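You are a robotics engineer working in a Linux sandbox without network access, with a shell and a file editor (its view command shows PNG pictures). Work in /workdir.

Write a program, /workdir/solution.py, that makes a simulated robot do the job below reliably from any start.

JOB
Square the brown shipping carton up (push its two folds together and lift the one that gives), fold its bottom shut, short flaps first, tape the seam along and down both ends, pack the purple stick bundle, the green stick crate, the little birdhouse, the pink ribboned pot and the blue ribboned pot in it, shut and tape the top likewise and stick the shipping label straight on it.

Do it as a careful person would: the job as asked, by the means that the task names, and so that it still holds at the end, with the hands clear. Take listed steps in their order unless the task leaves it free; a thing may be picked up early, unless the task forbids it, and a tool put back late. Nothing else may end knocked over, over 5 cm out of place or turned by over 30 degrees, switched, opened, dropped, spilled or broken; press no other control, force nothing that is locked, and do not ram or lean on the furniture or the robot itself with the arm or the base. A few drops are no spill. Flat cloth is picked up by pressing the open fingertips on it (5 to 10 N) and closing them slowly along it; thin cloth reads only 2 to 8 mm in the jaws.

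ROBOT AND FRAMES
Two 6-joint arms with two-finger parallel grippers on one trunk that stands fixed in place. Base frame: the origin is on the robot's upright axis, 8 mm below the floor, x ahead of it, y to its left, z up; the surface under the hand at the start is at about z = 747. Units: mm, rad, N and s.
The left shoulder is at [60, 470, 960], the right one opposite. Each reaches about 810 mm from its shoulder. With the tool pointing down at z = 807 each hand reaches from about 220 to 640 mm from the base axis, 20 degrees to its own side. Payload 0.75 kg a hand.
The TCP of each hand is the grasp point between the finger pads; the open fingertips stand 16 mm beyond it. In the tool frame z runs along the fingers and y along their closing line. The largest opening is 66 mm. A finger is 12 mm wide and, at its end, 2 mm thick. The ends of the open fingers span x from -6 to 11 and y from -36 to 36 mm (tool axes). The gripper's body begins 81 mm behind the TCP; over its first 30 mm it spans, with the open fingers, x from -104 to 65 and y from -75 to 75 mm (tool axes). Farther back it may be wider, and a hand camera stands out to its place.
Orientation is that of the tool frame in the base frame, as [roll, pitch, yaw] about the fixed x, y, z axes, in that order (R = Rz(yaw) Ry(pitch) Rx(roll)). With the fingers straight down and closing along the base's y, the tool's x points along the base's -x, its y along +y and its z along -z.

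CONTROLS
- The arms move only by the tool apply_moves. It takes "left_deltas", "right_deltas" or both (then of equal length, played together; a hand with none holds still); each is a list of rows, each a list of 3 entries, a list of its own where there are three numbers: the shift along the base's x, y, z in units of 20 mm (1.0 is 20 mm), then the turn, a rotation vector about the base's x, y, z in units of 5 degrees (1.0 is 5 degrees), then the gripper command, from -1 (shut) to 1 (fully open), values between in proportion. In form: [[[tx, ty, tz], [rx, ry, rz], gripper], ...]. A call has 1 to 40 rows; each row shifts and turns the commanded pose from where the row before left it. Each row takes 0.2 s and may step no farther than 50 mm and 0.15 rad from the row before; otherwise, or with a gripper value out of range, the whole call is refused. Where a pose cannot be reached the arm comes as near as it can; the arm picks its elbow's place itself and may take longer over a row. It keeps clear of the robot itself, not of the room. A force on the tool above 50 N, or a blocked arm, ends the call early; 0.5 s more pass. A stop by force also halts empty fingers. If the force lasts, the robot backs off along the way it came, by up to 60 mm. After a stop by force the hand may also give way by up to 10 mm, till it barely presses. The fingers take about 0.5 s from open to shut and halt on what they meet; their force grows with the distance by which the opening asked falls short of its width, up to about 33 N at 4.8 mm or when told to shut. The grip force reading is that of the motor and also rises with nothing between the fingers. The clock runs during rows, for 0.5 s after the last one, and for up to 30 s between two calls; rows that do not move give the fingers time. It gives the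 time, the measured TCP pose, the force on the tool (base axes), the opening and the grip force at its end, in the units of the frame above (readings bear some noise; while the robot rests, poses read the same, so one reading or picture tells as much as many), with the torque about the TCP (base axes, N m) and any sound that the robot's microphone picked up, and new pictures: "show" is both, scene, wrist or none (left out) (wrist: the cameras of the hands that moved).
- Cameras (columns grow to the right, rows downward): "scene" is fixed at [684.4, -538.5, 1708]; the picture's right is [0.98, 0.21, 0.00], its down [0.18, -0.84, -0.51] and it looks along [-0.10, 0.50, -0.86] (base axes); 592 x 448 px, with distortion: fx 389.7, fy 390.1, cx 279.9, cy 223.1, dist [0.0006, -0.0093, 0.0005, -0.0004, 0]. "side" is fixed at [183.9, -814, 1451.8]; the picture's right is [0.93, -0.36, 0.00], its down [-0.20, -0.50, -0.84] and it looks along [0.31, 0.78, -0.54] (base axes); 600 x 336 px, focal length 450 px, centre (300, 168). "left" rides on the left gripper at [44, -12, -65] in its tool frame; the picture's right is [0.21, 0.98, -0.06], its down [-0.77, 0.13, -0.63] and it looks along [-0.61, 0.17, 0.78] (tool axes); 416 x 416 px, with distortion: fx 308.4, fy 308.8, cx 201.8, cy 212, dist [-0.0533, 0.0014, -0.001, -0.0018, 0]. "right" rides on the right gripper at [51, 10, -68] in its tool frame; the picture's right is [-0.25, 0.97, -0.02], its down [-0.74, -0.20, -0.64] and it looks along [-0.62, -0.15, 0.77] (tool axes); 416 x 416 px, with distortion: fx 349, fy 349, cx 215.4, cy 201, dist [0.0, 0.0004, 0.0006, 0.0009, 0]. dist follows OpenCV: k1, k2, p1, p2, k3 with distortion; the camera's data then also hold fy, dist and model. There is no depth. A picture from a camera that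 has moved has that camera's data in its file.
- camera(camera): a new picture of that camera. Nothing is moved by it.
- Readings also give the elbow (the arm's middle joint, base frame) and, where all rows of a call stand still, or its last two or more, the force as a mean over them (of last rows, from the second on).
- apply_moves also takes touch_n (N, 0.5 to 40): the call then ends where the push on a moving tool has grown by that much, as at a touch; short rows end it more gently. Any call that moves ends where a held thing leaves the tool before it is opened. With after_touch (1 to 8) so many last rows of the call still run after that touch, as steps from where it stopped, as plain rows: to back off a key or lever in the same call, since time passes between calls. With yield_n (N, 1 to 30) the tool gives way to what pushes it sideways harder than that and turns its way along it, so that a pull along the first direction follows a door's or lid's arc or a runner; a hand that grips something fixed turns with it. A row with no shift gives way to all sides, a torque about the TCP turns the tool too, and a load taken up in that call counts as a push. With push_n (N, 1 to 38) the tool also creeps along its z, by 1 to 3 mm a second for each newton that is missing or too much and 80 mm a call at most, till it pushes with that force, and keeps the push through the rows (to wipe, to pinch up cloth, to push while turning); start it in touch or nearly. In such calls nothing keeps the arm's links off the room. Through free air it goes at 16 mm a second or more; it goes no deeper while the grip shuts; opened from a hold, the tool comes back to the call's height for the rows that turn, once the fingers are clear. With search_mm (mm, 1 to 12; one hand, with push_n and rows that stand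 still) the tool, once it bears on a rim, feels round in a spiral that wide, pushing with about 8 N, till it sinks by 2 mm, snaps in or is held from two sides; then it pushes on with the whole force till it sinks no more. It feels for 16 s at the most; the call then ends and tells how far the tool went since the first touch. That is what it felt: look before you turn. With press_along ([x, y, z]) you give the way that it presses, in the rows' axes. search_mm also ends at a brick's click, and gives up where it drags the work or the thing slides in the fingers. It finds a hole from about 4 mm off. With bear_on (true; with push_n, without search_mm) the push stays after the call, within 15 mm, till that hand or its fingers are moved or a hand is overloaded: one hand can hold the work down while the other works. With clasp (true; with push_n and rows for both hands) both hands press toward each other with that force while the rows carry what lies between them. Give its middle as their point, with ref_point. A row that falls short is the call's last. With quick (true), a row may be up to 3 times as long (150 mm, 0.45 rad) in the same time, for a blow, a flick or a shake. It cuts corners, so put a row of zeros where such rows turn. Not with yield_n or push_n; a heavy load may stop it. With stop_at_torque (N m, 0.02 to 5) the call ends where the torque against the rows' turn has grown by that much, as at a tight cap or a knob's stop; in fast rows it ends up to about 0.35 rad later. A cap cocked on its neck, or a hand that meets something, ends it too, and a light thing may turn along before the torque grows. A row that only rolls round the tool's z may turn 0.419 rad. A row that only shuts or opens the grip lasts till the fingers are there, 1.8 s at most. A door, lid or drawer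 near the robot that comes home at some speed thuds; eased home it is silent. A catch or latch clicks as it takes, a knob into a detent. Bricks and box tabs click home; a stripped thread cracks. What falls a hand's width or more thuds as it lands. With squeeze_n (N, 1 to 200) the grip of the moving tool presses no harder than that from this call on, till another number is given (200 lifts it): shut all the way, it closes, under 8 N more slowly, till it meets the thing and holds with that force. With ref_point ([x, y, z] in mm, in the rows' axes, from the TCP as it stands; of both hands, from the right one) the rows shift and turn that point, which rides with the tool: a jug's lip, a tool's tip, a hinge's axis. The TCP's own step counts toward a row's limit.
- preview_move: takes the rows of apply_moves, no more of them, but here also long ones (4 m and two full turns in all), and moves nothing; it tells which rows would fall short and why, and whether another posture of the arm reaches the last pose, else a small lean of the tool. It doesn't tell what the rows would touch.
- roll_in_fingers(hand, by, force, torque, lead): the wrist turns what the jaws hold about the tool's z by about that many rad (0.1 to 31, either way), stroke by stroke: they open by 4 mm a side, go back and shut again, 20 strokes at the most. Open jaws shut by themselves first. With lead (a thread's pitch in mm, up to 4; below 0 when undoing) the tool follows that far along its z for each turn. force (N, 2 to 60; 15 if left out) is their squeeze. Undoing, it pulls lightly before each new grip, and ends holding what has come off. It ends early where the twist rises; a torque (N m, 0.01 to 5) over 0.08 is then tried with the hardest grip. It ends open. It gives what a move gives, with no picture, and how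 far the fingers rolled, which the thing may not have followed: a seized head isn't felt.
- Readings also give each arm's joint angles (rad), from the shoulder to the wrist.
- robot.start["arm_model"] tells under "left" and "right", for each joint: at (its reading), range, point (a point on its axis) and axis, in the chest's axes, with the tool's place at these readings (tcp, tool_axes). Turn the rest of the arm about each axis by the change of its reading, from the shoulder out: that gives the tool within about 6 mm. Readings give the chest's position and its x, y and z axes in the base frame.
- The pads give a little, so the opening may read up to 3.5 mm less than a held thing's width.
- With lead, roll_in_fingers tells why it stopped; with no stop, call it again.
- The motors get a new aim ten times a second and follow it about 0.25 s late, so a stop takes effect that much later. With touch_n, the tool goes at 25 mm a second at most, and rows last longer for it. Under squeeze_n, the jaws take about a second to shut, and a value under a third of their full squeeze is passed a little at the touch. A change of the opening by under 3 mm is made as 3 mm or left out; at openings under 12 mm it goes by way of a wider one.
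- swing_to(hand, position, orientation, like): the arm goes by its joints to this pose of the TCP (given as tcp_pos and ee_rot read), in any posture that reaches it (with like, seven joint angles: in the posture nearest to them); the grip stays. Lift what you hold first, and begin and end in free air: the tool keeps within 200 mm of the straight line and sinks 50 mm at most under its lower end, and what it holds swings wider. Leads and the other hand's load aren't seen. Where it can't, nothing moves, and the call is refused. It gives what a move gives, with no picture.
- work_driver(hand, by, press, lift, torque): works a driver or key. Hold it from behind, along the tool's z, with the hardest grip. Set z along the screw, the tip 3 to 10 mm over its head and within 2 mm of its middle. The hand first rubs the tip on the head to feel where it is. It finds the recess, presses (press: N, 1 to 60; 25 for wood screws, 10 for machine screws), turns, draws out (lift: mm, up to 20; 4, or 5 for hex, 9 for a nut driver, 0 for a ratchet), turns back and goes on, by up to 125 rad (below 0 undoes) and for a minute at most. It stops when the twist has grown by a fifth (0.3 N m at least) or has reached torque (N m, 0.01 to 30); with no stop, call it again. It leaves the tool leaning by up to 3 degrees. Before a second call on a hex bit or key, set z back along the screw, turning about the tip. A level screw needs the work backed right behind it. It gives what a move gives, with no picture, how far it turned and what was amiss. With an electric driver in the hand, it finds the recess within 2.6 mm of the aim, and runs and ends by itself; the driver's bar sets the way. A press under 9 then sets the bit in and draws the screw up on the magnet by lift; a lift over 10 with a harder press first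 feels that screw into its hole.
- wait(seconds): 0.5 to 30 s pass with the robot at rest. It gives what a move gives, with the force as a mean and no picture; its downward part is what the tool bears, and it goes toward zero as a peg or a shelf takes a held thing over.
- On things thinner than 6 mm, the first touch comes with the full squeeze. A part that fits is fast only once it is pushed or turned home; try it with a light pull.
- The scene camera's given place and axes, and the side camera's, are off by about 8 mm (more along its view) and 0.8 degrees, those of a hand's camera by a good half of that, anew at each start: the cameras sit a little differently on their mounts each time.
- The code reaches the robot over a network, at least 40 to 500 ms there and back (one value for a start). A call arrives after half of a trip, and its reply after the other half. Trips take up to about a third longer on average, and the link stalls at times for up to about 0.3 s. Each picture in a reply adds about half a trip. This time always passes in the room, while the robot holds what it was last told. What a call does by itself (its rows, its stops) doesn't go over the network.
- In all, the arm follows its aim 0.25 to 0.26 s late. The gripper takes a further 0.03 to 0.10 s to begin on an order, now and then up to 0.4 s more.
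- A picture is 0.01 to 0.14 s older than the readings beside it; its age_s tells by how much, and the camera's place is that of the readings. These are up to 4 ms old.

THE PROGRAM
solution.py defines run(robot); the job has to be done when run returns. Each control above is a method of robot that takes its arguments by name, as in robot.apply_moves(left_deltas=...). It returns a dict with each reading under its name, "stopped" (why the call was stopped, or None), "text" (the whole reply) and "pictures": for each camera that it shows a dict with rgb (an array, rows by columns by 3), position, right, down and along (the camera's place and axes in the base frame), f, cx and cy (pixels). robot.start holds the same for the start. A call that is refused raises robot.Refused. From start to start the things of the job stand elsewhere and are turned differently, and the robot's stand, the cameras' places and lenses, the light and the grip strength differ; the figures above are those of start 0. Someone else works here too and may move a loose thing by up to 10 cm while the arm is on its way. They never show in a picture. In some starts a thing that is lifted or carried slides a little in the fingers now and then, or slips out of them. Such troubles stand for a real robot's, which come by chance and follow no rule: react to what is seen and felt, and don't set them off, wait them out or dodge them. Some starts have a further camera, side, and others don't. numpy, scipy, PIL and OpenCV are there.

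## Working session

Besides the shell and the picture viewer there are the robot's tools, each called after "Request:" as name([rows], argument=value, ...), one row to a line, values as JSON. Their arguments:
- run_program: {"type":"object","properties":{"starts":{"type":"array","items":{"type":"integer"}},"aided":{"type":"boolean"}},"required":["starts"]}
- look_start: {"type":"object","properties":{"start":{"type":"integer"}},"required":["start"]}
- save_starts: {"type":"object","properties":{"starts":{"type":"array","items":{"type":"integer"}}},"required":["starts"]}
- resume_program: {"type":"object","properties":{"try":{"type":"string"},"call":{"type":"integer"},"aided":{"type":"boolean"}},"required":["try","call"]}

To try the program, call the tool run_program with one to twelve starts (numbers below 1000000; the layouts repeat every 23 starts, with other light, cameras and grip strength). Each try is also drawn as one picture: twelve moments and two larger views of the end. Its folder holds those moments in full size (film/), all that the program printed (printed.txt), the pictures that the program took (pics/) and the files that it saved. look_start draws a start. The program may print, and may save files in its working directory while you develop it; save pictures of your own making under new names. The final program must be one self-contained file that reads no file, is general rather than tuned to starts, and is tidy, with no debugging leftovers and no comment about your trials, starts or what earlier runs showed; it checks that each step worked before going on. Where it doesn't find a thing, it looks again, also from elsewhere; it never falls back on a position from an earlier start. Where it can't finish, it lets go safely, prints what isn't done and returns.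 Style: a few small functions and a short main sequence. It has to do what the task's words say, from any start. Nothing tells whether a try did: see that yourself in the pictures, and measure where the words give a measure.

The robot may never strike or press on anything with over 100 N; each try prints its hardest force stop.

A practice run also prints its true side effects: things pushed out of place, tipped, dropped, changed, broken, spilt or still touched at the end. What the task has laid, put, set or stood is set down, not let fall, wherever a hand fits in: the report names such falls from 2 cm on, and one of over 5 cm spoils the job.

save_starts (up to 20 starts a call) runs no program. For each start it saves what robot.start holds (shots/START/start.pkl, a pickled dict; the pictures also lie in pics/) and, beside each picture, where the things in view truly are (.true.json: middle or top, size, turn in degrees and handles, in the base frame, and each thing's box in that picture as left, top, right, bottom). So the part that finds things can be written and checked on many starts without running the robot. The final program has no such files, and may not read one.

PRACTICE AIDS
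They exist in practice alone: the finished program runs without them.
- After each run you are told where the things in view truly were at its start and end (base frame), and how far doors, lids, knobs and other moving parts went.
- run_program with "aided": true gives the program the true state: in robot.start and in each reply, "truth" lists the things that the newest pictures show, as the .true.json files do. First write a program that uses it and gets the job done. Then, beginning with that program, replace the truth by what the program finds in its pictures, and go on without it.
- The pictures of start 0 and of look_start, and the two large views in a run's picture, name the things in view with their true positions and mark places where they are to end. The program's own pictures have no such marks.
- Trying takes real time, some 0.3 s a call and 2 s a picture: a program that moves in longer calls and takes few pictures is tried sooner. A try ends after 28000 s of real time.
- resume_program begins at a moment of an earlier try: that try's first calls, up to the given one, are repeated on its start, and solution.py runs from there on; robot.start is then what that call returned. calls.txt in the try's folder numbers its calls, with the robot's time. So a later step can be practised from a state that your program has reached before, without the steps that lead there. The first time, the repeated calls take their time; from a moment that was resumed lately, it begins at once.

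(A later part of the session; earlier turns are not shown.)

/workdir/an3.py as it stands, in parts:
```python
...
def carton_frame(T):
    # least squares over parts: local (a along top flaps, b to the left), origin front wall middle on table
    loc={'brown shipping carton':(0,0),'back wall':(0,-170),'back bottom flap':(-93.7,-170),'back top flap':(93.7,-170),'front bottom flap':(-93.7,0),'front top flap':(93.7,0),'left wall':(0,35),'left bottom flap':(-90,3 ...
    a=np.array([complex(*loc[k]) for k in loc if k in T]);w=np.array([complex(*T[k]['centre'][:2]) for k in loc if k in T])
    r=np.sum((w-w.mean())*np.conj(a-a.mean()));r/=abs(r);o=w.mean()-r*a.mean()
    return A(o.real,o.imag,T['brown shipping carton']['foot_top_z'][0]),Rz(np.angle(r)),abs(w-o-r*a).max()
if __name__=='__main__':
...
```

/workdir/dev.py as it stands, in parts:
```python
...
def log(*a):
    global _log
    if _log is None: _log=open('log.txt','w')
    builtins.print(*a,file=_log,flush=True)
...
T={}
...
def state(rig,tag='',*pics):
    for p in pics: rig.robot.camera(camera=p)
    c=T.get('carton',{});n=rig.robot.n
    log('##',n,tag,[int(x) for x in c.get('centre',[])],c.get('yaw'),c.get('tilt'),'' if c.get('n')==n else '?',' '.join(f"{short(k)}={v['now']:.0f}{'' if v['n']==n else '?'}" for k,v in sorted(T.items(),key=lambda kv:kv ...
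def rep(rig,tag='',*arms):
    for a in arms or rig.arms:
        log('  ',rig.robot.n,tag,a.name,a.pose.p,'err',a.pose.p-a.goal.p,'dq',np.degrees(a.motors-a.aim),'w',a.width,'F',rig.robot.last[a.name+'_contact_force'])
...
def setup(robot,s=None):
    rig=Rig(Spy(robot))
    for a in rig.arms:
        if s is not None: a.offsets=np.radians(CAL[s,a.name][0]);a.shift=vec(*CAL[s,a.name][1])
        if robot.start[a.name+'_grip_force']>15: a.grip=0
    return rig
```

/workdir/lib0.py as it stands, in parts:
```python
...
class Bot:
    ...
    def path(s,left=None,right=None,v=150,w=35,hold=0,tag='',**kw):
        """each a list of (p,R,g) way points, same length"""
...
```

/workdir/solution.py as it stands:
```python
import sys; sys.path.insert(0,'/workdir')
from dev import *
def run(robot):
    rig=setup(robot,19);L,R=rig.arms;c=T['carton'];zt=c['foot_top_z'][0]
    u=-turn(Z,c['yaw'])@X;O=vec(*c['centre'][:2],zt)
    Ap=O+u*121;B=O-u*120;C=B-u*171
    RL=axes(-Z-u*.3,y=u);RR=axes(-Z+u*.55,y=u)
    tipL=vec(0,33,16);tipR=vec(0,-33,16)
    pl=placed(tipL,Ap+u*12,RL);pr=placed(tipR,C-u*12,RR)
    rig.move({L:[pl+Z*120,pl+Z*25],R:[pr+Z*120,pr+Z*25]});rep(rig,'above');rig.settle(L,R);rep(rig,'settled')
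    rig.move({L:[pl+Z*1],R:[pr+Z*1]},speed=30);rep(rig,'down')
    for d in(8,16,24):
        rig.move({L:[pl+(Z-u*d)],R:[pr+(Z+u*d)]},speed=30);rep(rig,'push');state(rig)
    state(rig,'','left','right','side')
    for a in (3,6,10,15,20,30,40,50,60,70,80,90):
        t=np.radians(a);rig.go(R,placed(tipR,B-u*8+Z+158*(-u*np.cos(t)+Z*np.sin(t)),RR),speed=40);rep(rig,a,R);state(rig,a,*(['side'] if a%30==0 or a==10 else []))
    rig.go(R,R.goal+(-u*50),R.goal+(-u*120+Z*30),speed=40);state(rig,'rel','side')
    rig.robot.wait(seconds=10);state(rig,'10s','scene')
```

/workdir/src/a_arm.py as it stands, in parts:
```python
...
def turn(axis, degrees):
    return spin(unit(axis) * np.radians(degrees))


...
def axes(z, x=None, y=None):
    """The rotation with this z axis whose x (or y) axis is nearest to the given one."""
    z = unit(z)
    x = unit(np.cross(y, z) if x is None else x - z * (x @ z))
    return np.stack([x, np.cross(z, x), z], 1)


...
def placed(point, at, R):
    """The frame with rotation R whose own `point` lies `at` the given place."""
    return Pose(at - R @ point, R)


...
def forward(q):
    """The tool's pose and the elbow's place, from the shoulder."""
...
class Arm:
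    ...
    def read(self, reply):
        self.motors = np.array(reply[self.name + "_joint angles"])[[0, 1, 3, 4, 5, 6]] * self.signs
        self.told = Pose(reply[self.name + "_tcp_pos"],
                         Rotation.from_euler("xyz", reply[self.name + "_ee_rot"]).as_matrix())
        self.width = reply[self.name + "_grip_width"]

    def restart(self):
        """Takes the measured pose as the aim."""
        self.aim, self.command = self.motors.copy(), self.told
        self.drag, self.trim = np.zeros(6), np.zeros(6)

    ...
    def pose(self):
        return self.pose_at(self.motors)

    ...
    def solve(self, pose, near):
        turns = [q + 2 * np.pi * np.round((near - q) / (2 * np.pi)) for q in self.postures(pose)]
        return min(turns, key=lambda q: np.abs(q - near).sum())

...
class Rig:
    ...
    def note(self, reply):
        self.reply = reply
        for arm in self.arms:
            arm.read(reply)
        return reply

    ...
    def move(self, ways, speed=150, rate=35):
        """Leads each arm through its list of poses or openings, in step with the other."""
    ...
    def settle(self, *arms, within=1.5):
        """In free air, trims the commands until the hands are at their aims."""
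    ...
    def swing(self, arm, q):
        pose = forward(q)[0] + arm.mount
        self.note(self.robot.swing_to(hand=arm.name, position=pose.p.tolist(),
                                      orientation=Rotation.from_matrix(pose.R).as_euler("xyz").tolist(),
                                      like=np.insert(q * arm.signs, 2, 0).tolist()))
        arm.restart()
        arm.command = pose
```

Request:
run_program(starts=[19], aided=true)

```text
start 19: the program ran to its end; ended at 39 s after 30 calls; force stops 1, the hardest at 50 N; side effects: none; picture: runs/006_start19/film.png
truly, at the start (base frame, mm): brown shipping carton middle [426.0, 81.0, 737.0], turned -95.0 degrees; purple stick bundle middle [285.0, 307.0, 747.0], turned -72.0 degrees; brown shipping carton inside top [381.0, 85.0, 824.0], turned -95.0 degrees; green stick crate middle [371.0, 316.0, 751.0], turned -141.0 degrees; little birdhouse middle [620.0, -34.0, 766.0], turned -118.0 degrees; pink ribboned pot middle [599.0, 199.0, 766.0], turned 133.0 degrees; blue ribboned pot middle [535.0, 296.0, 766.0], turned -168.0 degrees; shipping label middle [673.0, -326.0, 811.0], turned -99.0 degrees; brown shipping carton back wall middle [411.0, -88.0, 747.0], turned to 178.0 degrees (shut 90.0, open 0.0); brown shipping carton back bottom flap middle [318.0, -80.0, 747.0], turned to 0.0 degrees (shut 90.0, open 0.0); brown shipping carton back top flap middle [505.0, -96.0, 747.0], turned to 0.0 degrees (shut 90.0, open 0.0); red tape gun middle [426.0, -342.0, 764.0], turned 0.0 degrees; brown shipping carton front bottom flap middle [332.0, 89.0, 737.0], turned to 0.0 degrees (shut 90.0, open 0.0); brown shipping carton front top flap middle [519.0, 74.0, 737.0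], turned to 0.0 degrees (shut 90.0, open 0.0); brown shipping carton left wall middle [428.0, 116.0, 744.0], turned to 2.0 degrees (shut 90.0, open 0.0); brown shipping carton left bottom flap middle [339.0, 124.0, 744.0], turned to 0.0 degrees (shut 90.0, open 0.0)
truly, at the end (base frame, mm): brown shipping carton middle [427.0, 90.0, 737.0], turned -95.0 degrees; purple stick bundle middle [285.0, 307.0, 747.0], turned -72.0 degrees; brown shipping carton inside top [382.0, 94.0, 824.0], turned -95.0 degrees; green stick crate middle [371.0, 316.0, 751.0], turned -141.0 degrees; little birdhouse middle [620.0, -34.0, 766.0], turned -118.0 degrees; pink ribboned pot middle [599.0, 199.0, 766.0], turned 133.0 degrees; blue ribboned pot middle [535.0, 296.0, 766.0], turned -168.0 degrees; shipping label middle [673.0, -326.0, 811.0], turned -99.0 degrees; brown shipping carton left wall middle [430.0, 125.0, 744.0], turned to 2.0 degrees (shut 90.0, open 0.0); brown shipping carton left bottom flap middle [340.0, 133.0, 744.0], turned to 0.0 degrees (shut 90.0, open 0.0); brown shipping carton left top flap middle [519.0, 118.0, 744.0], turned to 0.0 degrees (shut 90.0, open 0.0); brown shipping carton front bottom flap middle [333.0, 98.0, 737.0], turned to 0.0 degrees (shut 90.0, open 0.0); brown shipping carton front top flap middle [520.0, 82.0, 737.0], turned to 0.0 degrees (shut 90.0, open 0.0); brown shipping carton back wall middle [412.0, -79.0, 747.0], turned to 178.0 degrees (shut 90.0, open 0.0); brown shipping carton back top flap middle [506.0, -87.0, 747.0], turned to 0.0 degrees (shut 90.0, open 0.0); brown shipping carton back bottom flap middle [319.0, -71.0, 747.0], turned to 0.0 degrees (shut 90.0, open 0.0)
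truly, parts that move: brown shipping carton back wall turns from 90 (shut) to 0 (open) degrees: 178 at the start, 178 to 178 on the way, 178 at the end; brown shipping carton back bottom flap turns from 90 (shut) to 0 (open) degrees: 0 at the start, 0 to 0 on the way, 0 at the end; brown shipping carton back top flap turns from 90 (shut) to 0 (open) degrees: 0 at the start, 0 to 0 on the way, 0 at the end; brown shipping carton front bottom flap turns from 90 (shut) to 0 (open) degrees: 0 at the start, 0 to 0 on the way, 0 at the end; brown shipping carton front top flap turns from 90 (shut) to 0 (open) degrees: 0 at the start, 0 to 0 on the way, 0 at the end; brown shipping carton left wall turns from 90 (shut) to 0 (open) degrees: 2 at the start, 2 to 2 on the way, 2 at the end; brown shipping carton left bottom flap turns from 90 (shut) to 0 (open) degrees: 0 at the start, 0 to 0 on the way, 0 at the end; brown shipping carton left top flap turns from 90 (shut) to 0 (open) degrees: 0 at the start, 0 to 0 on the way, 0 at the end
```

```bash
cd /workdir; cat > last.sh <<'E'
ls -td /workdir/runs/*/ | head -1
E
cat $(sh last.sh)log.txt | cut -c1-170
```

```text
   1 above left [434.  187.4 791.1] err [-1.3  0.8  6.3] dq [-0.  -1.4  1.1 -0.1 -0.6 -0. ] w 66.0 F [5.1, -2.2, 4.8]
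   1 above right [ 402.9 -200.5  801.7] err [ 1.5 -0.8 11.8] dq [-0.3 -2.   1.   1.2 -0.2 -0.7] w 66.0 F [2.3, 1.6, 5.2]
   3 settled left [435.2 185.4 784.9] err [-0.  -1.2  0.1] dq [-0.2  0.  -0.1  0.1 -0.1 -0.2] w 66.0 F [-13.3, 7.1, 2.6]
   3 settled right [ 401.2 -199.8  789.5] err [-0.3 -0.1 -0.4] dq [-0.1  0.1 -0.   0.2  0.2 -0.3] w 66.0 F [-10.1, -3.5, 4.5]
   4 down left [436.8 185.7 765.8] err [ 1.5 -0.9  5. ] dq [-0.  -0.5 -0.4  0.5  0.6 -0.5] w 66.0 F [-10.5, 7.0, 11.1]
   4 down right [ 403.1 -199.7  767.4] err [ 1.7 -0.   1.4] dq [-0.2 -0.1  0.   0.7 -0.  -0.6] w 66.0 F [-5.7, -2.9, 5.1]
   5 push left [437.3 185.6 764.7] err [2.8 6.9 3.9] dq [ 0.9 -0.6  0.2  0.5  0.8 -1.2] w 66.0 F [-21.9, 19.2, 16.7]
   5 push right [ 401.  -191.6  765. ] err [-1.1  0.2 -0.9] dq [ 0.1  0.   0.3  0.5 -0.3 -0.4] w 66.0 F [-9.0, -5.6, 6.2]
## 5  [426, 81, 737] -95.0 0  bbf=0 fbf=0 lbf=0 btf=0 ftf=0 ltf=0 bw=178 lw=2
   6 push left [437.6 184.5 764.4] err [ 3.8 13.9  3.6] dq [ 1.6 -0.8  0.6  0.9  1.2 -1.5] w 66.0 F [-24.9, 27.1, 21.3]
   6 push right [ 401.9 -184.4  765.4] err [-1.  -0.7 -0.6] dq [ 0.  -0.1  0.3  0.3 -0.3 -0.2] w 66.0 F [-8.2, -6.8, 5.4]
## 6  [426, 82, 737] -95.0 0  bbf=0 fbf=0 lbf=0 btf=0 ftf=0 ltf=0 bw=178 lw=2
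!! STOP call 7 stopped in row 2 (left hand): the force on the tool passed its limit at 50 N (the readings are from after the stop); the commanded pose is now the measured
   7 push left [437.8 184.9 764.5] err [0. 0. 0.] dq [0. 0. 0. 0. 0. 0.] w 66.0 F [1.6, -0.2, 6.0]
   7 push right [ 403.2 -176.7  765.2] err [0. 0. 0.] dq [0. 0. 0. 0. 0. 0.] w 65.3 F [-3.1, 0.0, 0.4]
## 7  [427, 90, 737] -95.0 0  bbf=0 fbf=0 lbf=0 btf=0 ftf=0 ltf=0 bw=178 lw=2
## 10  [427, 90, 737] -95.0 0  bbf=0 fbf=0 lbf=0 btf=0 ftf=0 ltf=0 bw=178 lw=2
   11 3 right [ 408.1 -182.3  782.3] err [5.2 0.3 8.1] dq [-0.5 -0.9 -0.1  0.6  0.2 -0.6] w 66.0 F [10.0, 6.9, -9.5]
## 11 3 [427, 90, 737] -95.0 0  bbf=0 fbf=0 lbf=0 btf=0 ftf=0 ltf=0 bw=178 lw=2
   12 6 right [ 407.2 -183.2  789.8] err [ 4.3 -1.3  7.3] dq [-0.5 -0.9 -0.1 -0.   0.4  0.3] w 66.0 F [4.9, 2.7, -9.1]
## 12 6 [427, 90, 737] -95.0 0  bbf=0 fbf=0 lbf=0 btf=0 ftf=0 ltf=0 bw=178 lw=2
   13 10 right [ 407.4 -180.5  800.1] err [ 4.3 -0.1  6.7] dq [-0.4 -0.7 -0.2  0.1  0.2 -0.1] w 66.0 F [-0.4, -1.3, -8.5]
## 14 10 [427, 90, 737] -95.0 0  bbf=0 fbf=0 lbf=0 btf=0 ftf=0 ltf=0 bw=178 lw=2
   15 15 right [ 409.4 -176.2  816.7] err [6.  1.2 9.9] dq [-0.3 -1.  -0.4  0.4  0.1 -0.4] w 66.0 F [3.9, 1.9, -7.9]
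## 15 15 [427, 90, 737] -95.0 0  bbf=0 fbf=0 lbf=0 btf=0 ftf=0 ltf=0 bw=178 lw=2
   16 20 right [ 409.2 -171.4  829.4] err [5.4 1.9 9.4] dq [-0.3 -0.8 -0.6  0.3  0.2 -0.2] w 66.0 F [0.2, -0.2, -9.4]
## 16 20 [427, 90, 737] -95.0 0  bbf=0 fbf=0 lbf=0 btf=0 ftf=0 ltf=0 bw=178 lw=2
   17 30 right [ 410.2 -159.8  854.2] err [5.4 1.9 9.3] dq [-0.1 -0.8 -0.6 -0.1  0.   0.3] w 66.0 F [0.0, 0.0, -9.4]
## 18 30 [427, 90, 737] -95.0 0  bbf=0 fbf=0 lbf=0 btf=0 ftf=0 ltf=0 bw=178 lw=2
   19 40 right [ 411.2 -144.3  876.4] err [5.1 1.7 9. ] dq [-0.2 -0.7 -0.6  0.1 -0.1  0.3] w 66.0 F [-0.2, -1.9, -8.9]
## 19 40 [427, 90, 737] -95.0 0  bbf=0 fbf=0 lbf=0 btf=0 ftf=0 ltf=0 bw=178 lw=2
   20 50 right [ 412.5 -125.5  895.7] err [4.7 1.1 8.7] dq [-0.2 -0.6 -0.6  0.1 -0.  -0.1] w 66.0 F [-0.4, -1.3, -7.4]
## 20 50 [427, 90, 737] -95.0 0  bbf=0 fbf=0 lbf=0 btf=0 ftf=0 ltf=0 bw=178 lw=2
   21 60 right [ 413.9 -102.6  911.6] err [4.1 1.5 8.9] dq [-0.2 -0.7 -0.3  0.4 -0.4 -0.1] w 66.0 F [-11.1, -9.7, -0.7]
## 22 60 [427, 90, 737] -95.0 0  bbf=0 fbf=0 lbf=0 btf=0 ftf=0 ltf=0 bw=178 lw=2
   23 70 right [416.2 -78.5 922.5] err [4.3 0.7 8.2] dq [-0.2 -0.6 -0.3  0.1 -0.5  0.1] w 66.0 F [-12.0, -9.9, -0.5]
## 23 70 [427, 90, 737] -95.0 0  bbf=0 fbf=0 lbf=0 btf=0 ftf=0 ltf=0 bw=178 lw=2
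   24 80 right [419.  -52.  930.5] err [4.7 0.7 9. ] dq [-0.2 -0.7 -0.4 -0.3 -0.5  0.4] w 66.0 F [-11.7, -11.4, -0.7]
## 24 80 [427, 90, 737] -95.0 0  bbf=0 fbf=0 lbf=0 btf=0 ftf=0 ltf=0 bw=178 lw=2
   25 90 right [420.6 -24.4 933.5] err [3.9 1.  9.6] dq [-0.  -0.7 -0.4 -0.6 -0.5  0.6] w 66.0 F [-12.2, -12.6, -1.8]
## 26 90 [427, 90, 737] -95.0 0  bbf=0 fbf=0 lbf=0 btf=0 ftf=0 ltf=0 bw=178 lw=2
## 28 rel [427, 90, 737] -95.0 0  bbf=0 fbf=0 lbf=0 btf=0 ftf=0 ltf=0 bw=178 lw=2
## 30 10s [427, 90, 737] -95.0 0  bbf=0 fbf=0 lbf=0 btf=0 ftf=0 ltf=0 bw=178 lw=2
```

```bash
cd /workdir; grep STOP $(sh last.sh)log.txt; python3 - <<'E'
import re
s=open('src/a_arm.py').read()
s=s.replace('''        self.aim, self.command = self.motors.copy(), self.told
''','''        self.aim = self.motors.copy()
        self.command = forward(self.motors - np.radians([0, 0.7, 0.5, 0, 0, 0]))[0] + self.mount
''')
open('src/a_arm.py','w').write(s)
s=open('solution.py').read()
s=s.replace("rig.move({L:[pl+(Z-u*d)],R:[pr+(Z+u*d)]},speed=30)","rig.move({R:[pr+(Z*3+u*d)]},speed=30)").replace("Ap+u*12","Ap+u*6").replace("R:[pr+Z*1]","R:[pr+Z*3]").replace("B-u*8+Z+158*","B+u*6+Z*3+164*")
s=s.replace("    rig.move({L:[pl+Z*120,","    rig.swing(L,L.solve(pl+Z*200,L.aim));rig.swing(R,R.solve(pr+Z*200,R.aim))\n    rig.move({L:[pl+Z*120,")
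open('solution.py','w').write(s)
E
sed -i "s/\[:200\]/[:400]/" dev.py
```

```text
!! STOP call 7 stopped in row 2 (left hand): the force on the tool passed its limit at 50 N (the readings are from after the stop); the commanded pose is now the measured one
```

Request:
run_program(starts=[19], aided=true)

```text
start 19: the program ran to its end; ended at 44 s after 31 calls; force stops 3, the hardest at 50 N; side effects: pc carton left is still touched; picture: runs/007_start19/film.png
truly, at the start (base frame, mm): brown shipping carton middle [426.0, 81.0, 737.0], turned -95.0 degrees; purple stick bundle middle [285.0, 307.0, 747.0], turned -72.0 degrees; brown shipping carton inside top [381.0, 85.0, 824.0], turned -95.0 degrees; green stick crate middle [371.0, 316.0, 751.0], turned -141.0 degrees; little birdhouse middle [620.0, -34.0, 766.0], turned -118.0 degrees; pink ribboned pot middle [599.0, 199.0, 766.0], turned 133.0 degrees; blue ribboned pot middle [535.0, 296.0, 766.0], turned -168.0 degrees; shipping label middle [673.0, -326.0, 811.0], turned -99.0 degrees; brown shipping carton back wall middle [411.0, -88.0, 747.0], turned to 178.0 degrees (shut 90.0, open 0.0); brown shipping carton back bottom flap middle [318.0, -80.0, 747.0], turned to 0.0 degrees (shut 90.0, open 0.0); brown shipping carton back top flap middle [505.0, -96.0, 747.0], turned to 0.0 degrees (shut 90.0, open 0.0); red tape gun middle [426.0, -342.0, 764.0], turned 0.0 degrees; brown shipping carton front bottom flap middle [332.0, 89.0, 737.0], turned to 0.0 degrees (shut 90.0, open 0.0); brown shipping carton front top flap middle [519.0, 74.0, 737.0], turned to 0.0 degrees (shut 90.0, open 0.0); brown shipping carton left wall middle [428.0, 116.0, 744.0], turned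 to 2.0 degrees (shut 90.0, open 0.0); brown shipping carton left bottom flap middle [339.0, 124.0, 744.0], turned to 0.0 degrees (shut 90.0, open 0.0)
truly, at the end (base frame, mm): brown shipping carton middle [484.0, 169.0, 761.0], turned -93.0 degrees; purple stick bundle middle [285.0, 307.0, 747.0], turned -72.0 degrees; brown shipping carton inside top [428.0, 179.0, 840.0], turned -93.0 degrees; green stick crate middle [374.0, 334.0, 751.0], turned -146.0 degrees; little birdhouse middle [621.0, -36.0, 766.0], turned -118.0 degrees; pink ribboned pot middle [648.0, 205.0, 766.0], turned 122.0 degrees; blue ribboned pot middle [537.0, 314.0, 766.0], turned -169.0 degrees; shipping label middle [673.0, -326.0, 811.0], turned -99.0 degrees; brown shipping carton left wall middle [485.0, 205.0, 765.0], turned to 2.0 degrees (shut 90.0, open 0.0); brown shipping carton left bottom flap middle [396.0, 209.0, 754.0], turned to -2.1 degrees (shut 90.0, open 0.0); brown shipping carton left top flap middle [574.0, 200.0, 777.0], turned to 0.2 degrees (shut 90.0, open 0.0); brown shipping carton front bottom flap middle [391.0, 174.0, 750.0], turned to 2.5 degrees (shut 90.0, open 0.0); brown shipping carton front top flap middle [577.0, 165.0, 773.0], turned to -0.2 degrees (shut 90.0, open 0.0); brown shipping carton right wall middle [471.0, -35.0, 780.0], turned to 2.0 degrees (shut 90.0, open 0.0); brown shipping carton back wall middle [472.0, 1.0, 784.0], turned to 178.0 degrees (shut 90.0, open 0.0); red tape gun middle [426.0, -342.0, 764.0], turned 0.0 degrees
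truly, parts that move: brown shipping carton back wall turns from 90 (shut) to 0 (open) degrees: 178 at the start, 178 to 178 on the way, 178 at the end; brown shipping carton back bottom flap turns from 90 (shut) to 0 (open) degrees: 0 at the start, 0 to 0 on the way, -0 at the end; brown shipping carton back top flap turns from 90 (shut) to 0 (open) degrees: 0 at the start, 0 to 0 on the way, 0 at the end; brown shipping carton front bottom flap turns from 90 (shut) to 0 (open) degrees: 0 at the start, 0 to 2.5 on the way, 2.5 at the end; brown shipping carton front top flap turns from 90 (shut) to 0 (open) degrees: 0 at the start, -0.2 to 0 on the way, -0.2 at the end; brown shipping carton left wall turns from 90 (shut) to 0 (open) degrees: 2 at the start, 2 to 2.1 on the way, 2 at the end; brown shipping carton left bottom flap turns from 90 (shut) to 0 (open) degrees: 0 at the start, -2.1 to 0 on the way, -2.1 at the end; brown shipping carton left top flap turns from 90 (shut) to 0 (open) degrees: 0 at the start, 0 to 0.2 on the way, 0.2 at the end
```

```bash
cd /workdir; cat $(sh last.sh)log.txt | cut -c1-150
```

```text
   3 above left [434.  181.1 784.5] err [-0.7  0.5 -0.3] dq [-0.1 -0.1  0.3  0.3 -0.2 -0.5] w 66.0 F [4.7, -2.0, 5.5]
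   3 above right [ 400.9 -201.3  789.1] err [-0.5 -1.6 -0.9] dq [-0.2 -0.   0.3  0.4 -0.1 -0.7] w 66.0 F [1.7, 1.8, 3.8]
   4 settled left [434.  181.1 784.5] err [-0.7  0.5 -0.3] dq [-0.1 -0.1  0.3  0.3 -0.2 -0.5] w 66.0 F [5.1, -2.0, 5.6]
   4 settled right [ 401.6 -198.9  790. ] err [0.2 0.9 0.1] dq [ 0.2 -0.  -0.1 -0.3 -0.2  0.4] w 66.0 F [-8.8, -6.3, 4.8]
   5 down left [434.1 180.2 765.9] err [-0.6 -0.4  5. ] dq [ 0.  -0.7  0.2 -0.2  0.5  0.2] w 66.0 F [0.5, 1.5, 13.3]
   5 down right [ 402.6 -197.2  768.8] err [1.1 2.5 0.9] dq [ 0.3  0.  -0.4 -0.3 -0.2  0.5] w 66.0 F [-5.9, -3.9, 7.0]
   6 push left [434.1 180.2 765.9] err [-0.6 -0.4  5. ] dq [ 0.  -0.7  0.2 -0.2  0.5  0.2] w 66.0 F [0.3, 1.5, 14.1]
   6 push right [ 403.3 -189.6  769. ] err [1.2 2.1 1.1] dq [ 0.2 -0.  -0.3 -0.  -0.2  0.1] w 66.0 F [-8.4, -6.6, 4.8]
## 6  [426, 81, 737] -95.0 0  bbf=0 fbf=0 lbf=0 btf=0 ftf=0 ltf=0 bw=178 lw=2
   7 push left [434.1 180.2 765.9] err [-0.6 -0.4  5. ] dq [ 0.  -0.7  0.2 -0.2  0.5  0.2] w 66.0 F [0.4, 1.6, 13.9]
   7 push right [ 403.8 -182.3  767.9] err [ 0.9  1.5 -0. ] dq [ 0.2  0.1 -0.3 -0.2 -0.2  0.4] w 66.0 F [-10.3, -6.2, 4.9]
## 7  [426, 85, 737] -95.0 0  bbf=0 fbf=0 lbf=0 btf=0 ftf=0 ltf=0 bw=178 lw=2
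   8 push left [434.1 180.2 765.9] err [-0.6 -0.4  5. ] dq [ 0.  -0.7  0.2 -0.2  0.5  0.2] w 66.0 F [1.3, 1.5, 12.7]
   8 push right [ 406.4 -177.7  768.1] err [ 2.9 -1.9  0.2] dq [-0.2 -0.  -0.2 -0.6 -0.2  0.4] w 66.0 F [-9.2, -10.9, 6.7]
## 8  [427, 89, 737] -95.0 0  bbf=0 fbf=0 lbf=0 btf=0 ftf=0 ltf=0 bw=178 lw=2
## 11  [427, 89, 737] -95.0 0  bbf=0 fbf=0 lbf=0 btf=0 ftf=0 ltf=0 bw=178 lw=2
   12 3 right [ 404.9 -177.4  773.4] err [ 1.3 -2.8 -3.1] dq [-0.2  0.4 -0.2 -1.1 -0.1  0.8] w 66.0 F [-0.9, -5.4, -10.2]
## 12 3 [427, 89, 739] -95.0 1  bbf=0 fbf=0 lbf=0 btf=0 ftf=0 ltf=0 bw=178 lw=2
   13 6 right [ 404.9 -176.8  782.7] err [ 1.2 -2.9 -2.4] dq [-0.3  0.3 -0.1 -0.8  0.   0.3] w 66.0 F [0.2, -6.0, -10.2]
## 13 6 [427, 90, 741] -95.0 2  bbf=0 fbf=0 lbf=0 btf=0 ftf=0 ltf=0 bw=178 lw=2
   14 10 right [ 406.2 -176.5  793.7] err [ 2.4 -4.2 -2.7] dq [-0.5  0.3 -0.1 -0.8  0.   0.3] w 66.0 F [-0.6, -6.5, -9.9]
## 15 10 [427, 90, 745] -95.0 4  bbf=0 fbf=0 lbf=0 btf=0 ftf=0 ltf=0 bw=178 lw=2
   16 15 right [ 406.1 -174.5  807.2] err [ 2.  -5.2 -3.1] dq [-0.5  0.3 -0.  -1.1  0.   0.6] w 66.0 F [-2.0, -7.8, -9.0]
## 16 15 [427, 90, 749] -95.0 6  bbf=0 fbf=0 lbf=0 btf=0 ftf=0 ltf=0 bw=178 lw=2
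   17 20 right [ 407.3 -172.4  821.1] err [ 2.8 -7.4 -2.9] dq [-0.7  0.2 -0.  -1.6  0.2  0.9] w 66.0 F [-1.7, -10.6, -8.6]
## 17 20 [427, 91, 753] -95.0 7  bbf=0 fbf=0 lbf=0 btf=0 ftf=0 ltf=0 bw=178 lw=2
   18 30 right [ 410.4 -169.4  837.9] err [  4.8 -16.5 -12. ] dq [-1.5  0.9  0.4 -2.5  0.1  0.5] w 66.0 F [3.9, -13.9, -12.5]
## 19 30 [428, 92, 758] -94.0 10  bbf=0 fbf=-0 lbf=0 btf=0 ftf=0 ltf=0 bw=178 lw=2
   20 40 right [ 415.9 -158.1  861.5] err [  8.9 -21.5 -11.8] dq [-2.2  0.7  0.6 -2.5  0.3  0.2] w 66.0 F [0.3, -20.3, -10.3]
## 20 40 [435, 99, 765] -95.0 13  bbf=0 fbf=-0 lbf=0 btf=0 ftf=0 ltf=0 bw=178 lw=2
   21 50 right [ 424.2 -146.1  883.1] err [ 15.4 -29.7 -10.4] dq [-3.3  0.4  0.6 -3.   0.9 -0.6] w 66.0 F [-5.2, -30.6, -5.8]
## 21 50 [442, 106, 771] -94.0 16  bbf=0 fbf=-0 lbf=0 btf=0 ftf=0 ltf=0 bw=178 lw=2
   22 60 right [ 441.8 -138.   902.6] err [ 31.  -44.9  -7.3] dq [-5.4 -0.1  0.6 -3.6  1.  -0.5] w 66.0 F [-11.2, -45.0, 2.2]
## 23 60 [449, 110, 777] -92.0 19  bbf=0 fbf=-0 lbf=0 btf=0 ftf=-0 ltf=0 bw=178 lw=2
!! STOP call 24 stopped in row 4 (right hand): the force on the tool passed its limit at 50 N (the readings are from after the stop); the commanded po
   24 70 right [ 451.2 -135.5  905.7] err [0. 0. 0.] dq [0. 0. 0. 0. 0. 0.] w 66.0 F [7.6, 5.6, 0.2]
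## 24 70 [453, 115, 777] -91.0 20  bbf=0 fbf=-0 lbf=0 btf=0 ftf=-0 ltf=0 bw=178 lw=2
!! STOP call 25 stopped in row 14 (right hand): the force on the tool passed its limit at 50 N (the readings are from after the stop); the commanded p
   25 80 right [ 463.3 -102.1  930.7] err [0. 0. 0.] dq [0. 0. 0. 0. 0. 0.] w 66.0 F [6.8, 5.2, 2.5]
## 25 80 [470, 141, 785] -92.0 23  bbf=0 fbf=-0 lbf=0 btf=0 ftf=-0 ltf=0 bw=178 lw=2
!! STOP call 26 stopped in row 13 (right hand): the force on the tool passed its limit at 50 N (the readings are from after the stop); the commanded p
   26 90 right [470.5 -71.1 936.6] err [0. 0. 0.] dq [0. 0. 0. 0. 0. 0.] w 66.0 F [0.3, -0.3, -0.1]
## 27 90 [485, 170, 786] -94.0 24  bbf=0 fbf=-0 lbf=0 btf=0 ftf=-0 ltf=0 bw=178 lw=2
## 29 rel [484, 169, 761] -93.0 9  bbf=-0 fbf=2 lbf=-2 btf=0? ftf=-0 ltf=0 bw=178 lw=2
## 31 10s [484, 169, 761] -93.0 9  bbf=-0 fbf=2 lbf=-2 btf=0? ftf=-0 ltf=0 bw=178 lw=2
```

```bash
cd /workdir; cat > solution.py <<'E'
import sys; sys.path.insert(0,'/workdir')
from dev import *
def run(robot):
    rig=setup(robot,19);L,R=rig.arms;c=T['carton'];zt=c['foot_top_z'][0];tip=vec(0,0,18);first=True
    for lean,hr in((20,4),(26,4),(40,8),(40,10)):
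        c=T['carton'];u=-turn(Z,c['yaw'])@X;O=vec(*c['centre'][:2],zt)
        Ap=O+u*121;B=O-u*120;C=B-u*171;k=np.tan(np.radians(lean))
        RL=axes(-Z-u*k,y=u);RR=axes(-Z+u*k,y=u)
        pl=placed(tip,Ap+u*7,RL);pr=placed(tip,C-u*10,RR)
        if first:
            rig.swing(L,L.solve(pl+Z*200,L.aim));rig.swing(R,R.solve(pr+Z*200,R.aim));first=False
        rig.move({L:[0,pl+Z*60,pl+Z*25],R:[0,pr+Z*60,pr+Z*25]});rig.settle(L,R)
        rig.move({L:[pl],R:[pr+Z*hr]},speed=30);rep(rig,f'lean {lean}')
        for d in(12,18,24,30,36,42,46):
            st=rig.move({R:[pr+(Z*hr+u*d)]},speed=30);rig.note(rig.robot.wait(seconds=2));rep(rig,d,R);log(T['left wall']['now'],T['carton']['centre'],T['carton']['tilt'],L.pose.p,rig.reply['left_contact_force'])
            if st or T['left wall']['now']>6 or np.linalg.norm(rig.reply['right_contact_force'])>42: break
        state(rig,'','left','right')
        if T['left wall']['now']>6: break
        rig.move({L:[L.goal,L.goal+(Z*30+u*5)],R:[R.pose+-u*8,R.pose+(Z*30-u*15)]},speed=40)
    state(rig,'','side')
E
```

```text
(no output)
```

Request:
run_program(starts=[19], aided=true)

```text
start 19: the program ran to its end; ended at 114 s after 84 calls; force stops 2, the hardest at 50 N; side effects: none; picture: runs/008_start19/film.png
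truly, at the start (base frame, mm): brown shipping carton middle [426.0, 81.0, 737.0], turned -95.0 degrees; purple stick bundle middle [285.0, 307.0, 747.0], turned -72.0 degrees; brown shipping carton inside top [381.0, 85.0, 824.0], turned -95.0 degrees; green stick crate middle [371.0, 316.0, 751.0], turned -141.0 degrees; little birdhouse middle [620.0, -34.0, 766.0], turned -118.0 degrees; pink ribboned pot middle [599.0, 199.0, 766.0], turned 133.0 degrees; blue ribboned pot middle [535.0, 296.0, 766.0], turned -168.0 degrees; shipping label middle [673.0, -326.0, 811.0], turned -99.0 degrees; brown shipping carton back wall middle [411.0, -88.0, 747.0], turned to 178.0 degrees (shut 90.0, open 0.0); brown shipping carton back bottom flap middle [318.0, -80.0, 747.0], turned to 0.0 degrees (shut 90.0, open 0.0); brown shipping carton back top flap middle [505.0, -96.0, 747.0], turned to 0.0 degrees (shut 90.0, open 0.0); red tape gun middle [426.0, -342.0, 764.0], turned 0.0 degrees; brown shipping carton front bottom flap middle [332.0, 89.0, 737.0], turned to 0.0 degrees (shut 90.0, open 0.0); brown shipping carton front top flap middle [519.0, 74.0, 737.0], turned to 0.0 degrees (shut 90.0, open 0.0); brown shipping carton left wall middle [428.0, 116.0, 744.0], turned to 2.0 degrees (shut 90.0, open 0.0); brown shipping carton left bottom flap middle [339.0, 124.0, 744.0], turned to 0.0 degrees (shut 90.0, open 0.0)
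truly, at the end (base frame, mm): brown shipping carton middle [455.0, 108.0, 737.0], turned -78.0 degrees; purple stick bundle middle [285.0, 307.0, 747.0], turned -72.0 degrees; brown shipping carton inside top [412.0, 99.0, 824.0], turned -78.0 degrees; green stick crate middle [371.0, 316.0, 751.0], turned -141.0 degrees; little birdhouse middle [656.0, -26.0, 766.0], turned -100.0 degrees; pink ribboned pot middle [605.0, 201.0, 766.0], turned 132.0 degrees; blue ribboned pot middle [535.0, 296.0, 766.0], turned -168.0 degrees; shipping label middle [673.0, -326.0, 811.0], turned -99.0 degrees; brown shipping carton right bottom flap middle [411.0, -111.0, 740.0], turned to 0.1 degrees (shut 90.0, open 0.0); brown shipping carton left wall middle [448.0, 143.0, 744.0], turned to 2.0 degrees (shut 90.0, open 0.0); brown shipping carton back bottom flap middle [400.0, -78.0, 747.0], turned to 0.2 degrees (shut 90.0, open 0.0); brown shipping carton left bottom flap middle [360.0, 123.0, 744.0], turned to 0.1 degrees (shut 90.0, open 0.0); brown shipping carton left top flap middle [536.0, 162.0, 744.0], turned to 0.2 degrees (shut 90.0, open 0.0); brown shipping carton back wall middle [492.0, -58.0, 747.0], turned to 178.0 degrees (shut 90.0, open 0.0); brown shipping carton front bottom flap middle [364.0, 88.0, 737.0], turned to 0.0 degrees (shut 90.0, open 0.0); brown shipping carton front top flap middle [547.0, 128.0, 737.0], turned to 0.0 degrees (shut 90.0, open 0.0)
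truly, parts that move: brown shipping carton back wall turns from 90 (shut) to 0 (open) degrees: 178 at the start, 178 to 178 on the way, 178 at the end; brown shipping carton back bottom flap turns from 90 (shut) to 0 (open) degrees: 0 at the start, 0 to 0.2 on the way, 0.2 at the end; brown shipping carton back top flap turns from 90 (shut) to 0 (open) degrees: 0 at the start, 0 to 0 on the way, 0 at the end; brown shipping carton front bottom flap turns from 90 (shut) to 0 (open) degrees: 0 at the start, 0 to 0.1 on the way, 0 at the end; brown shipping carton front top flap turns from 90 (shut) to 0 (open) degrees: 0 at the start, 0 to 0 on the way, 0 at the end; brown shipping carton left wall turns from 90 (shut) to 0 (open) degrees: 2 at the start, 2 to 2 on the way, 2 at the end; brown shipping carton left bottom flap turns from 90 (shut) to 0 (open) degrees: 0 at the start, 0 to 0.1 on the way, 0.1 at the end; brown shipping carton left top flap turns from 90 (shut) to 0 (open) degrees: 0 at the start, 0 to 0.2 on the way, 0.2 at the end
```

```bash
cd /workdir; cat $(sh last.sh)log.txt | cut -c1-150
```

```text
   8 lean 20 left [439.8 213.  755.2] err [ 2.1 -1.6  3.2] dq [-0.1 -0.3 -0.1 -0.1 -0.1 -0.1] w 0.0 F [-6.7, 4.7, 5.5]
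   8 lean 20 right [ 401.7 -225.2  756.8] err [ 2.5 -0.2  0.9] dq [-0.2  0.1 -0.6 -0.5  0.6  0.3] w 0.0 F [-8.8, -4.5, 6.3]
   10 12 right [ 400.4 -213.   756. ] err [0.1 0.  0.1] dq [-0.   0.  -0.1 -0.1  0.1  0.1] w 0.0 F [-9.0, -6.9, 4.8]
2.0 [426.0, 83.0, 737.0] 0 [439.8 213.  755.2] [-6.0, 4.5, 5.4]
   12 18 right [ 401.6 -208.   755.5] err [ 0.8 -1.  -0.4] dq [-0.2  0.2 -0.4 -0.4  0.6 -0.1] w 0.0 F [-10.8, -7.7, 4.7]
2.0 [426.0, 88.0, 737.0] 0 [439.8 213.  755.2] [-5.9, 4.6, 5.8]
   14 24 right [ 404.2 -206.   755.8] err [ 2.8 -5.  -0.1] dq [-0.8  0.1 -0.3 -0.6  0.6 -0.1] w 0.0 F [-11.4, -12.7, 6.5]
2.0 [428.0, 90.0, 737.0] 0 [440.6 214.4 755.1] [-6.2, 7.8, 5.5]
   16 30 right [ 404.8 -203.6  755.1] err [ 3.  -8.5 -0.8] dq [-1.1  0.  -0.  -0.9  0.7 -0.1] w 0.0 F [-11.3, -16.4, 9.2]
2.0 [429.0, 92.0, 737.0] 0 [442.6 216.4 755.4] [-4.9, 8.1, 8.7]
   18 36 right [ 407.9 -202.4  755.4] err [  5.6 -13.3  -0.5] dq [-1.8 -0.1  0.1 -1.3  0.8 -0.2] w 0.0 F [-12.1, -24.5, 13.1]
2.0 [430.0, 93.0, 737.0] 0 [443.1 217.3 755.3] [-5.1, 10.1, 10.8]
   20 42 right [ 411.  -199.8  755.4] err [  8.1 -16.7  -0.5] dq [-2.2 -0.1  0.1 -1.7  0.8 -0.2] w 0.0 F [-11.4, -27.6, 14.7]
2.0 [432.0, 96.0, 737.0] 0 [444.9 220.7 755.1] [-5.8, 12.3, 11.3]
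   22 46 right [ 411.9 -198.2  755.1] err [  8.6 -19.   -0.8] dq [-2.5 -0.1  0.2 -1.9  1.  -0.3] w 0.0 F [-12.3, -29.3, 15.3]
2.0 [433.0, 98.0, 737.0] 0 [445.9 222.3 755. ] [-4.5, 14.9, 12.2]
## 24  [433, 98, 737] -94.0 0  bbf=0 fbf=0? lbf=0 rbf=-0 btf=0? ftf=0? ltf=0 bw=178 lw=2 rw=2
   30 lean 26 left [437.  226.4 754.5] err [-0.1  0.7  3.4] dq [ 0.1 -0.6  0.2  0.4  0.2 -0.4] w 0.0 F [-14.5, 10.1, 16.7]
   30 lean 26 right [ 415.6 -215.7  758. ] err [1.7 2.7 2.8] dq [ 0.1 -0.2 -0.3  0.5  0.1 -0.7] w 0.0 F [-7.1, -4.0, 6.9]
   32 12 right [ 413.  -203.1  757.1] err [-1.4  3.3  2. ] dq [ 0.5 -0.3  0.   0.1  0.   0.1] w 0.0 F [-8.5, -6.2, 5.9]
2.0 [430.0, 95.0, 737.0] 0 [437.  226.4 754.5] [-14.6, 10.3, 17.5]
   34 18 right [ 414.1 -198.4  757. ] err [-0.6  2.1  1.9] dq [ 0.3 -0.3  0.   0.1 -0.   0.1] w 0.0 F [-9.1, -7.0, 6.0]
2.0 [430.0, 100.0, 737.0] 0 [437.  226.4 754.5] [-15.2, 9.7, 17.2]
   36 24 right [ 416.8 -197.7  755.8] err [ 1.7 -3.2  0.7] dq [-0.4 -0.2  0.1 -0.6 -0.1  0.2] w 0.0 F [-8.6, -12.7, 7.1]
2.0 [431.0, 101.0, 737.0] 0 [437.5 227.2 754.5] [-14.6, 9.6, 17.5]
   38 30 right [ 420.3 -196.3  756.1] err [ 4.9 -7.8  0.9] dq [-1.  -0.3  0.1 -1.1 -0.1  0.2] w 0.0 F [-8.5, -16.5, 10.3]
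2.0 [433.0, 101.0, 737.0] 0 [438.2 228.  754.5] [-13.5, 9.0, 16.7]
   40 36 right [ 423.6 -195.7  756. ] err [  7.9 -13.1   0.8] dq [-1.7 -0.4  0.2 -1.4 -0.1  0.2] w 0.0 F [-10.4, -24.1, 10.8]
2.0 [434.0, 102.0, 737.0] 0 [438.4 228.3 754.6] [-12.8, 10.6, 16.5]
   42 42 right [ 425.6 -194.4  755.7] err [  9.5 -17.9   0.5] dq [-2.2 -0.5  0.5 -1.7 -0.2 -0.1] w 0.0 F [-10.7, -27.0, 13.1]
2.0 [435.0, 104.0, 737.0] 0 [439.4 229.9 754.5] [-12.5, 12.5, 17.5]
   44 46 right [ 427.7 -192.9  755.4] err [ 11.4 -20.4   0.2] dq [-2.6 -0.5  0.5 -1.8 -0.2  0.3] w 0.0 F [-10.9, -29.8, 13.2]
2.0 [437.0, 105.0, 737.0] 0 [440.5 231.1 754.5] [-12.7, 13.1, 18.8]
## 46  [437, 105, 737] -92.0 0  bbf=0? fbf=0 lbf=0 rbf=-0 btf=0? ftf=0? ltf=0 bw=178 lw=2 rw=2
!! STOP call 53 stopped in row 1 (right hand): the force on the tool passed its limit at 50 N (the readings are from after the stop); the commanded po
   53 lean 40 left [432.1 230.6 772.8] err [0. 0. 0.] dq [0. 0. 0. 0. 0. 0.] w 0.0 F [-0.8, 0.9, -0.5]
   53 lean 40 right [ 414.9 -199.3  779.1] err [0. 0. 0.] dq [0. 0. 0. 0. 0. 0.] w 0.0 F [-1.2, 0.2, 3.7]
   55 12 right [ 429.8 -196.4  780.2] err [ 7.3  6.  23.4] dq [ 0.3 -3.   0.1  0.5  0.2  1.1] w 0.0 F [-20.8, -5.8, 34.3]
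2.0 [432.0, 105.0, 759.0] 1 [433.6 234.2 771.9] [0.9, 4.9, -0.9]
   57 18 right [ 432.3 -196.2  779.1] err [ 9.6  0.2 22.3] dq [-0.4 -3.1  0.5  0.4 -0.3  1.7] w 0.0 F [-22.7, -13.8, 36.1]
2.0 [433.0, 106.0, 759.0] 1 [434.1 235.  771.9] [1.8, 4.7, -1.0]
## 59  [433, 106, 759] -90.0 1  bbf=0? fbf=0 lbf=0 rbf=-0 btf=0? ftf=0? ltf=0 bw=178 lw=2 rw=2
!! STOP call 66 stopped in row 5 (right hand): the force on the tool passed its limit at 50 N (the readings are from after the stop); the commanded po
   66 lean 40 left [428.7 235.7 752.4] err [0. 0. 0.] dq [0. 0. 0. 0. 0. 0.] w 0.0 F [-2.2, 1.4, 3.7]
   66 lean 40 right [ 433.2 -207.5  779.8] err [0. 0. 0.] dq [0. 0. 0. 0. 0. 0.] w 0.0 F [-1.2, 0.7, 4.3]
   68 12 right [ 438.  -203.4  778.4] err [10.   0.2 19.7] dq [-0.5 -2.5  0.1  0.4 -0.   0.6] w 0.0 F [-18.2, -12.7, 31.0]
2.0 [455.0, 108.0, 737.0] 0 [428.7 235.7 752.4] [-0.6, 0.7, -0.8]
   70 18 right [ 439.4 -199.   777.8] err [11.4 -1.4 19. ] dq [-0.7 -2.5  0.1  0.3 -0.2  0.4] w 0.0 F [-15.3, -12.4, 28.5]
2.0 [455.0, 108.0, 737.0] 0 [428.7 235.7 752.4] [-1.2, 1.0, 1.4]
   72 24 right [ 436.5 -189.1  776.1] err [ 8.5  2.5 17.3] dq [-0.1 -2.2  0.1  0.8 -0.3  0.1] w 0.0 F [-10.9, -7.3, 24.6]
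2.0 [455.0, 108.0, 737.0] 0 [428.7 235.7 752.4] [-1.8, 1.6, 2.2]
   74 30 right [ 430.9 -177.5  773.6] err [ 2.9  8.  14.8] dq [ 0.7 -1.8  0.   0.8 -0.   0.8] w 0.0 F [-13.3, -2.5, 22.1]
2.0 [455.0, 108.0, 737.0] 0 [428.7 235.7 752.4] [-1.9, 0.9, 2.7]
   76 36 right [ 427.5 -171.1  769.7] err [-0.5  8.4 10.9] dq [ 0.9 -1.3  0.2  1.1 -0.   0.3] w 0.0 F [-11.4, -1.2, 16.5]
2.0 [455.0, 108.0, 737.0] 0 [428.7 235.7 752.4] [-2.3, 2.9, 4.4]
   78 42 right [ 427.4 -167.6  765.9] err [-0.6  6.   7.1] dq [ 0.6 -0.8  0.1  0.8 -0.   0.4] w 0.0 F [-13.4, -3.1, 13.1]
2.0 [455.0, 108.0, 737.0] 0 [428.7 235.7 752.4] [-2.6, 2.6, 3.9]
   80 46 right [ 427.5 -165.3  764.8] err [-0.5  4.2  6. ] dq [ 0.4 -0.7  0.2  0.8  0.1  0.1] w 0.0 F [-12.2, -4.7, 10.7]
2.0 [455.0, 108.0, 737.0] 0 [428.6 235.9 752.3] [-2.0, 3.3, 4.4]
## 82  [455, 108, 737] -78.0 0  bbf=0 fbf=0 lbf=0 rbf=0? btf=0? ftf=0 ltf=0 bw=178 lw=2 rw=2?
## 84  [455, 108, 737] -78.0 0  bbf=0 fbf=0 lbf=0 rbf=0? btf=0? ftf=0 ltf=0 bw=178 lw=2 rw=2?
```

```bash
cd /workdir; cat > solution.py <<'E'
import sys; sys.path.insert(0,'/workdir')
from dev import *
def run(robot):
    rig=setup(robot,19);L,R=rig.arms;c=T['carton'];zt=c['foot_top_z'][0];first=True
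    tipL=vec(0,33,16);tipR=vec(0,-33,16)
    for hl,hr in((3,8.5),(3,7),(2,10),(4,9)):
        c=T['carton'];u=-turn(Z,c['yaw'])@X;O=vec(*c['centre'][:2],zt)
        Ap=O+u*121;B=O-u*120;C=B-u*171
        RL=axes(-Z-u*.3,y=u);RR=axes(-Z+u*.35,y=u)
        pl=placed(tipL,Ap+u*6,RL);pr=placed(tipR,C-u*8,RR)
        if first:
            rig.swing(L,L.solve(pl+Z*200,L.aim));rig.swing(R,R.solve(pr+Z*200,R.aim))
        rig.move({L:[pl+Z*60,pl+Z*25],R:[pr+Z*60,pr+Z*25]});rig.settle(L,R)
        if first:
            rig.move({L:[pl+-Z*3],R:[pr+-Z*3]},speed=30);rep(rig,'table');first=False
            dl,dr=L.pose.p[2]-pl.p[2],R.pose.p[2]-pr.p[2];log('tip offsets',dl,dr)
            rig.move({L:[pl+Z*25],R:[pr+Z*25]})
        pl=pl+Z*(dl+hl);pr=pr+Z*(dr+hr)
        rig.move({L:[pl],R:[pr]},speed=30);rig.move({L:[pl+-u*4],R:[pr+u*4]},speed=30);rig.settle(L,R,within=.8);rep(rig,f'h {hl} {hr}')
        for d,z in((9,0),(16,0),(20,8),(26,10),(32,12),(38,14),(42,16)):
            st=rig.move({L:[pl+-u*d],R:[pr+(Z*z+u*d)]},speed=30);rig.note(rig.robot.wait(seconds=1));rep(rig,d);log(T['left wall']['now'],T['carton']['centre'],T['carton']['tilt'])
            if st or T['left wall']['now']>6 or max(np.linalg.norm(rig.reply[h+'_contact_force']) for h in('left','right'))>43: break
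        state(rig,'','left','right')
        if T['left wall']['now']>6: break
        rig.move({L:[pl+Z*2,pl+(Z*3+u*5),pl+(Z*30+u*5)],R:[pr,pr+-u*10,pr+(Z*30-u*10)]},speed=40)
    state(rig,'','side')
E
```

```text
(no output)
```

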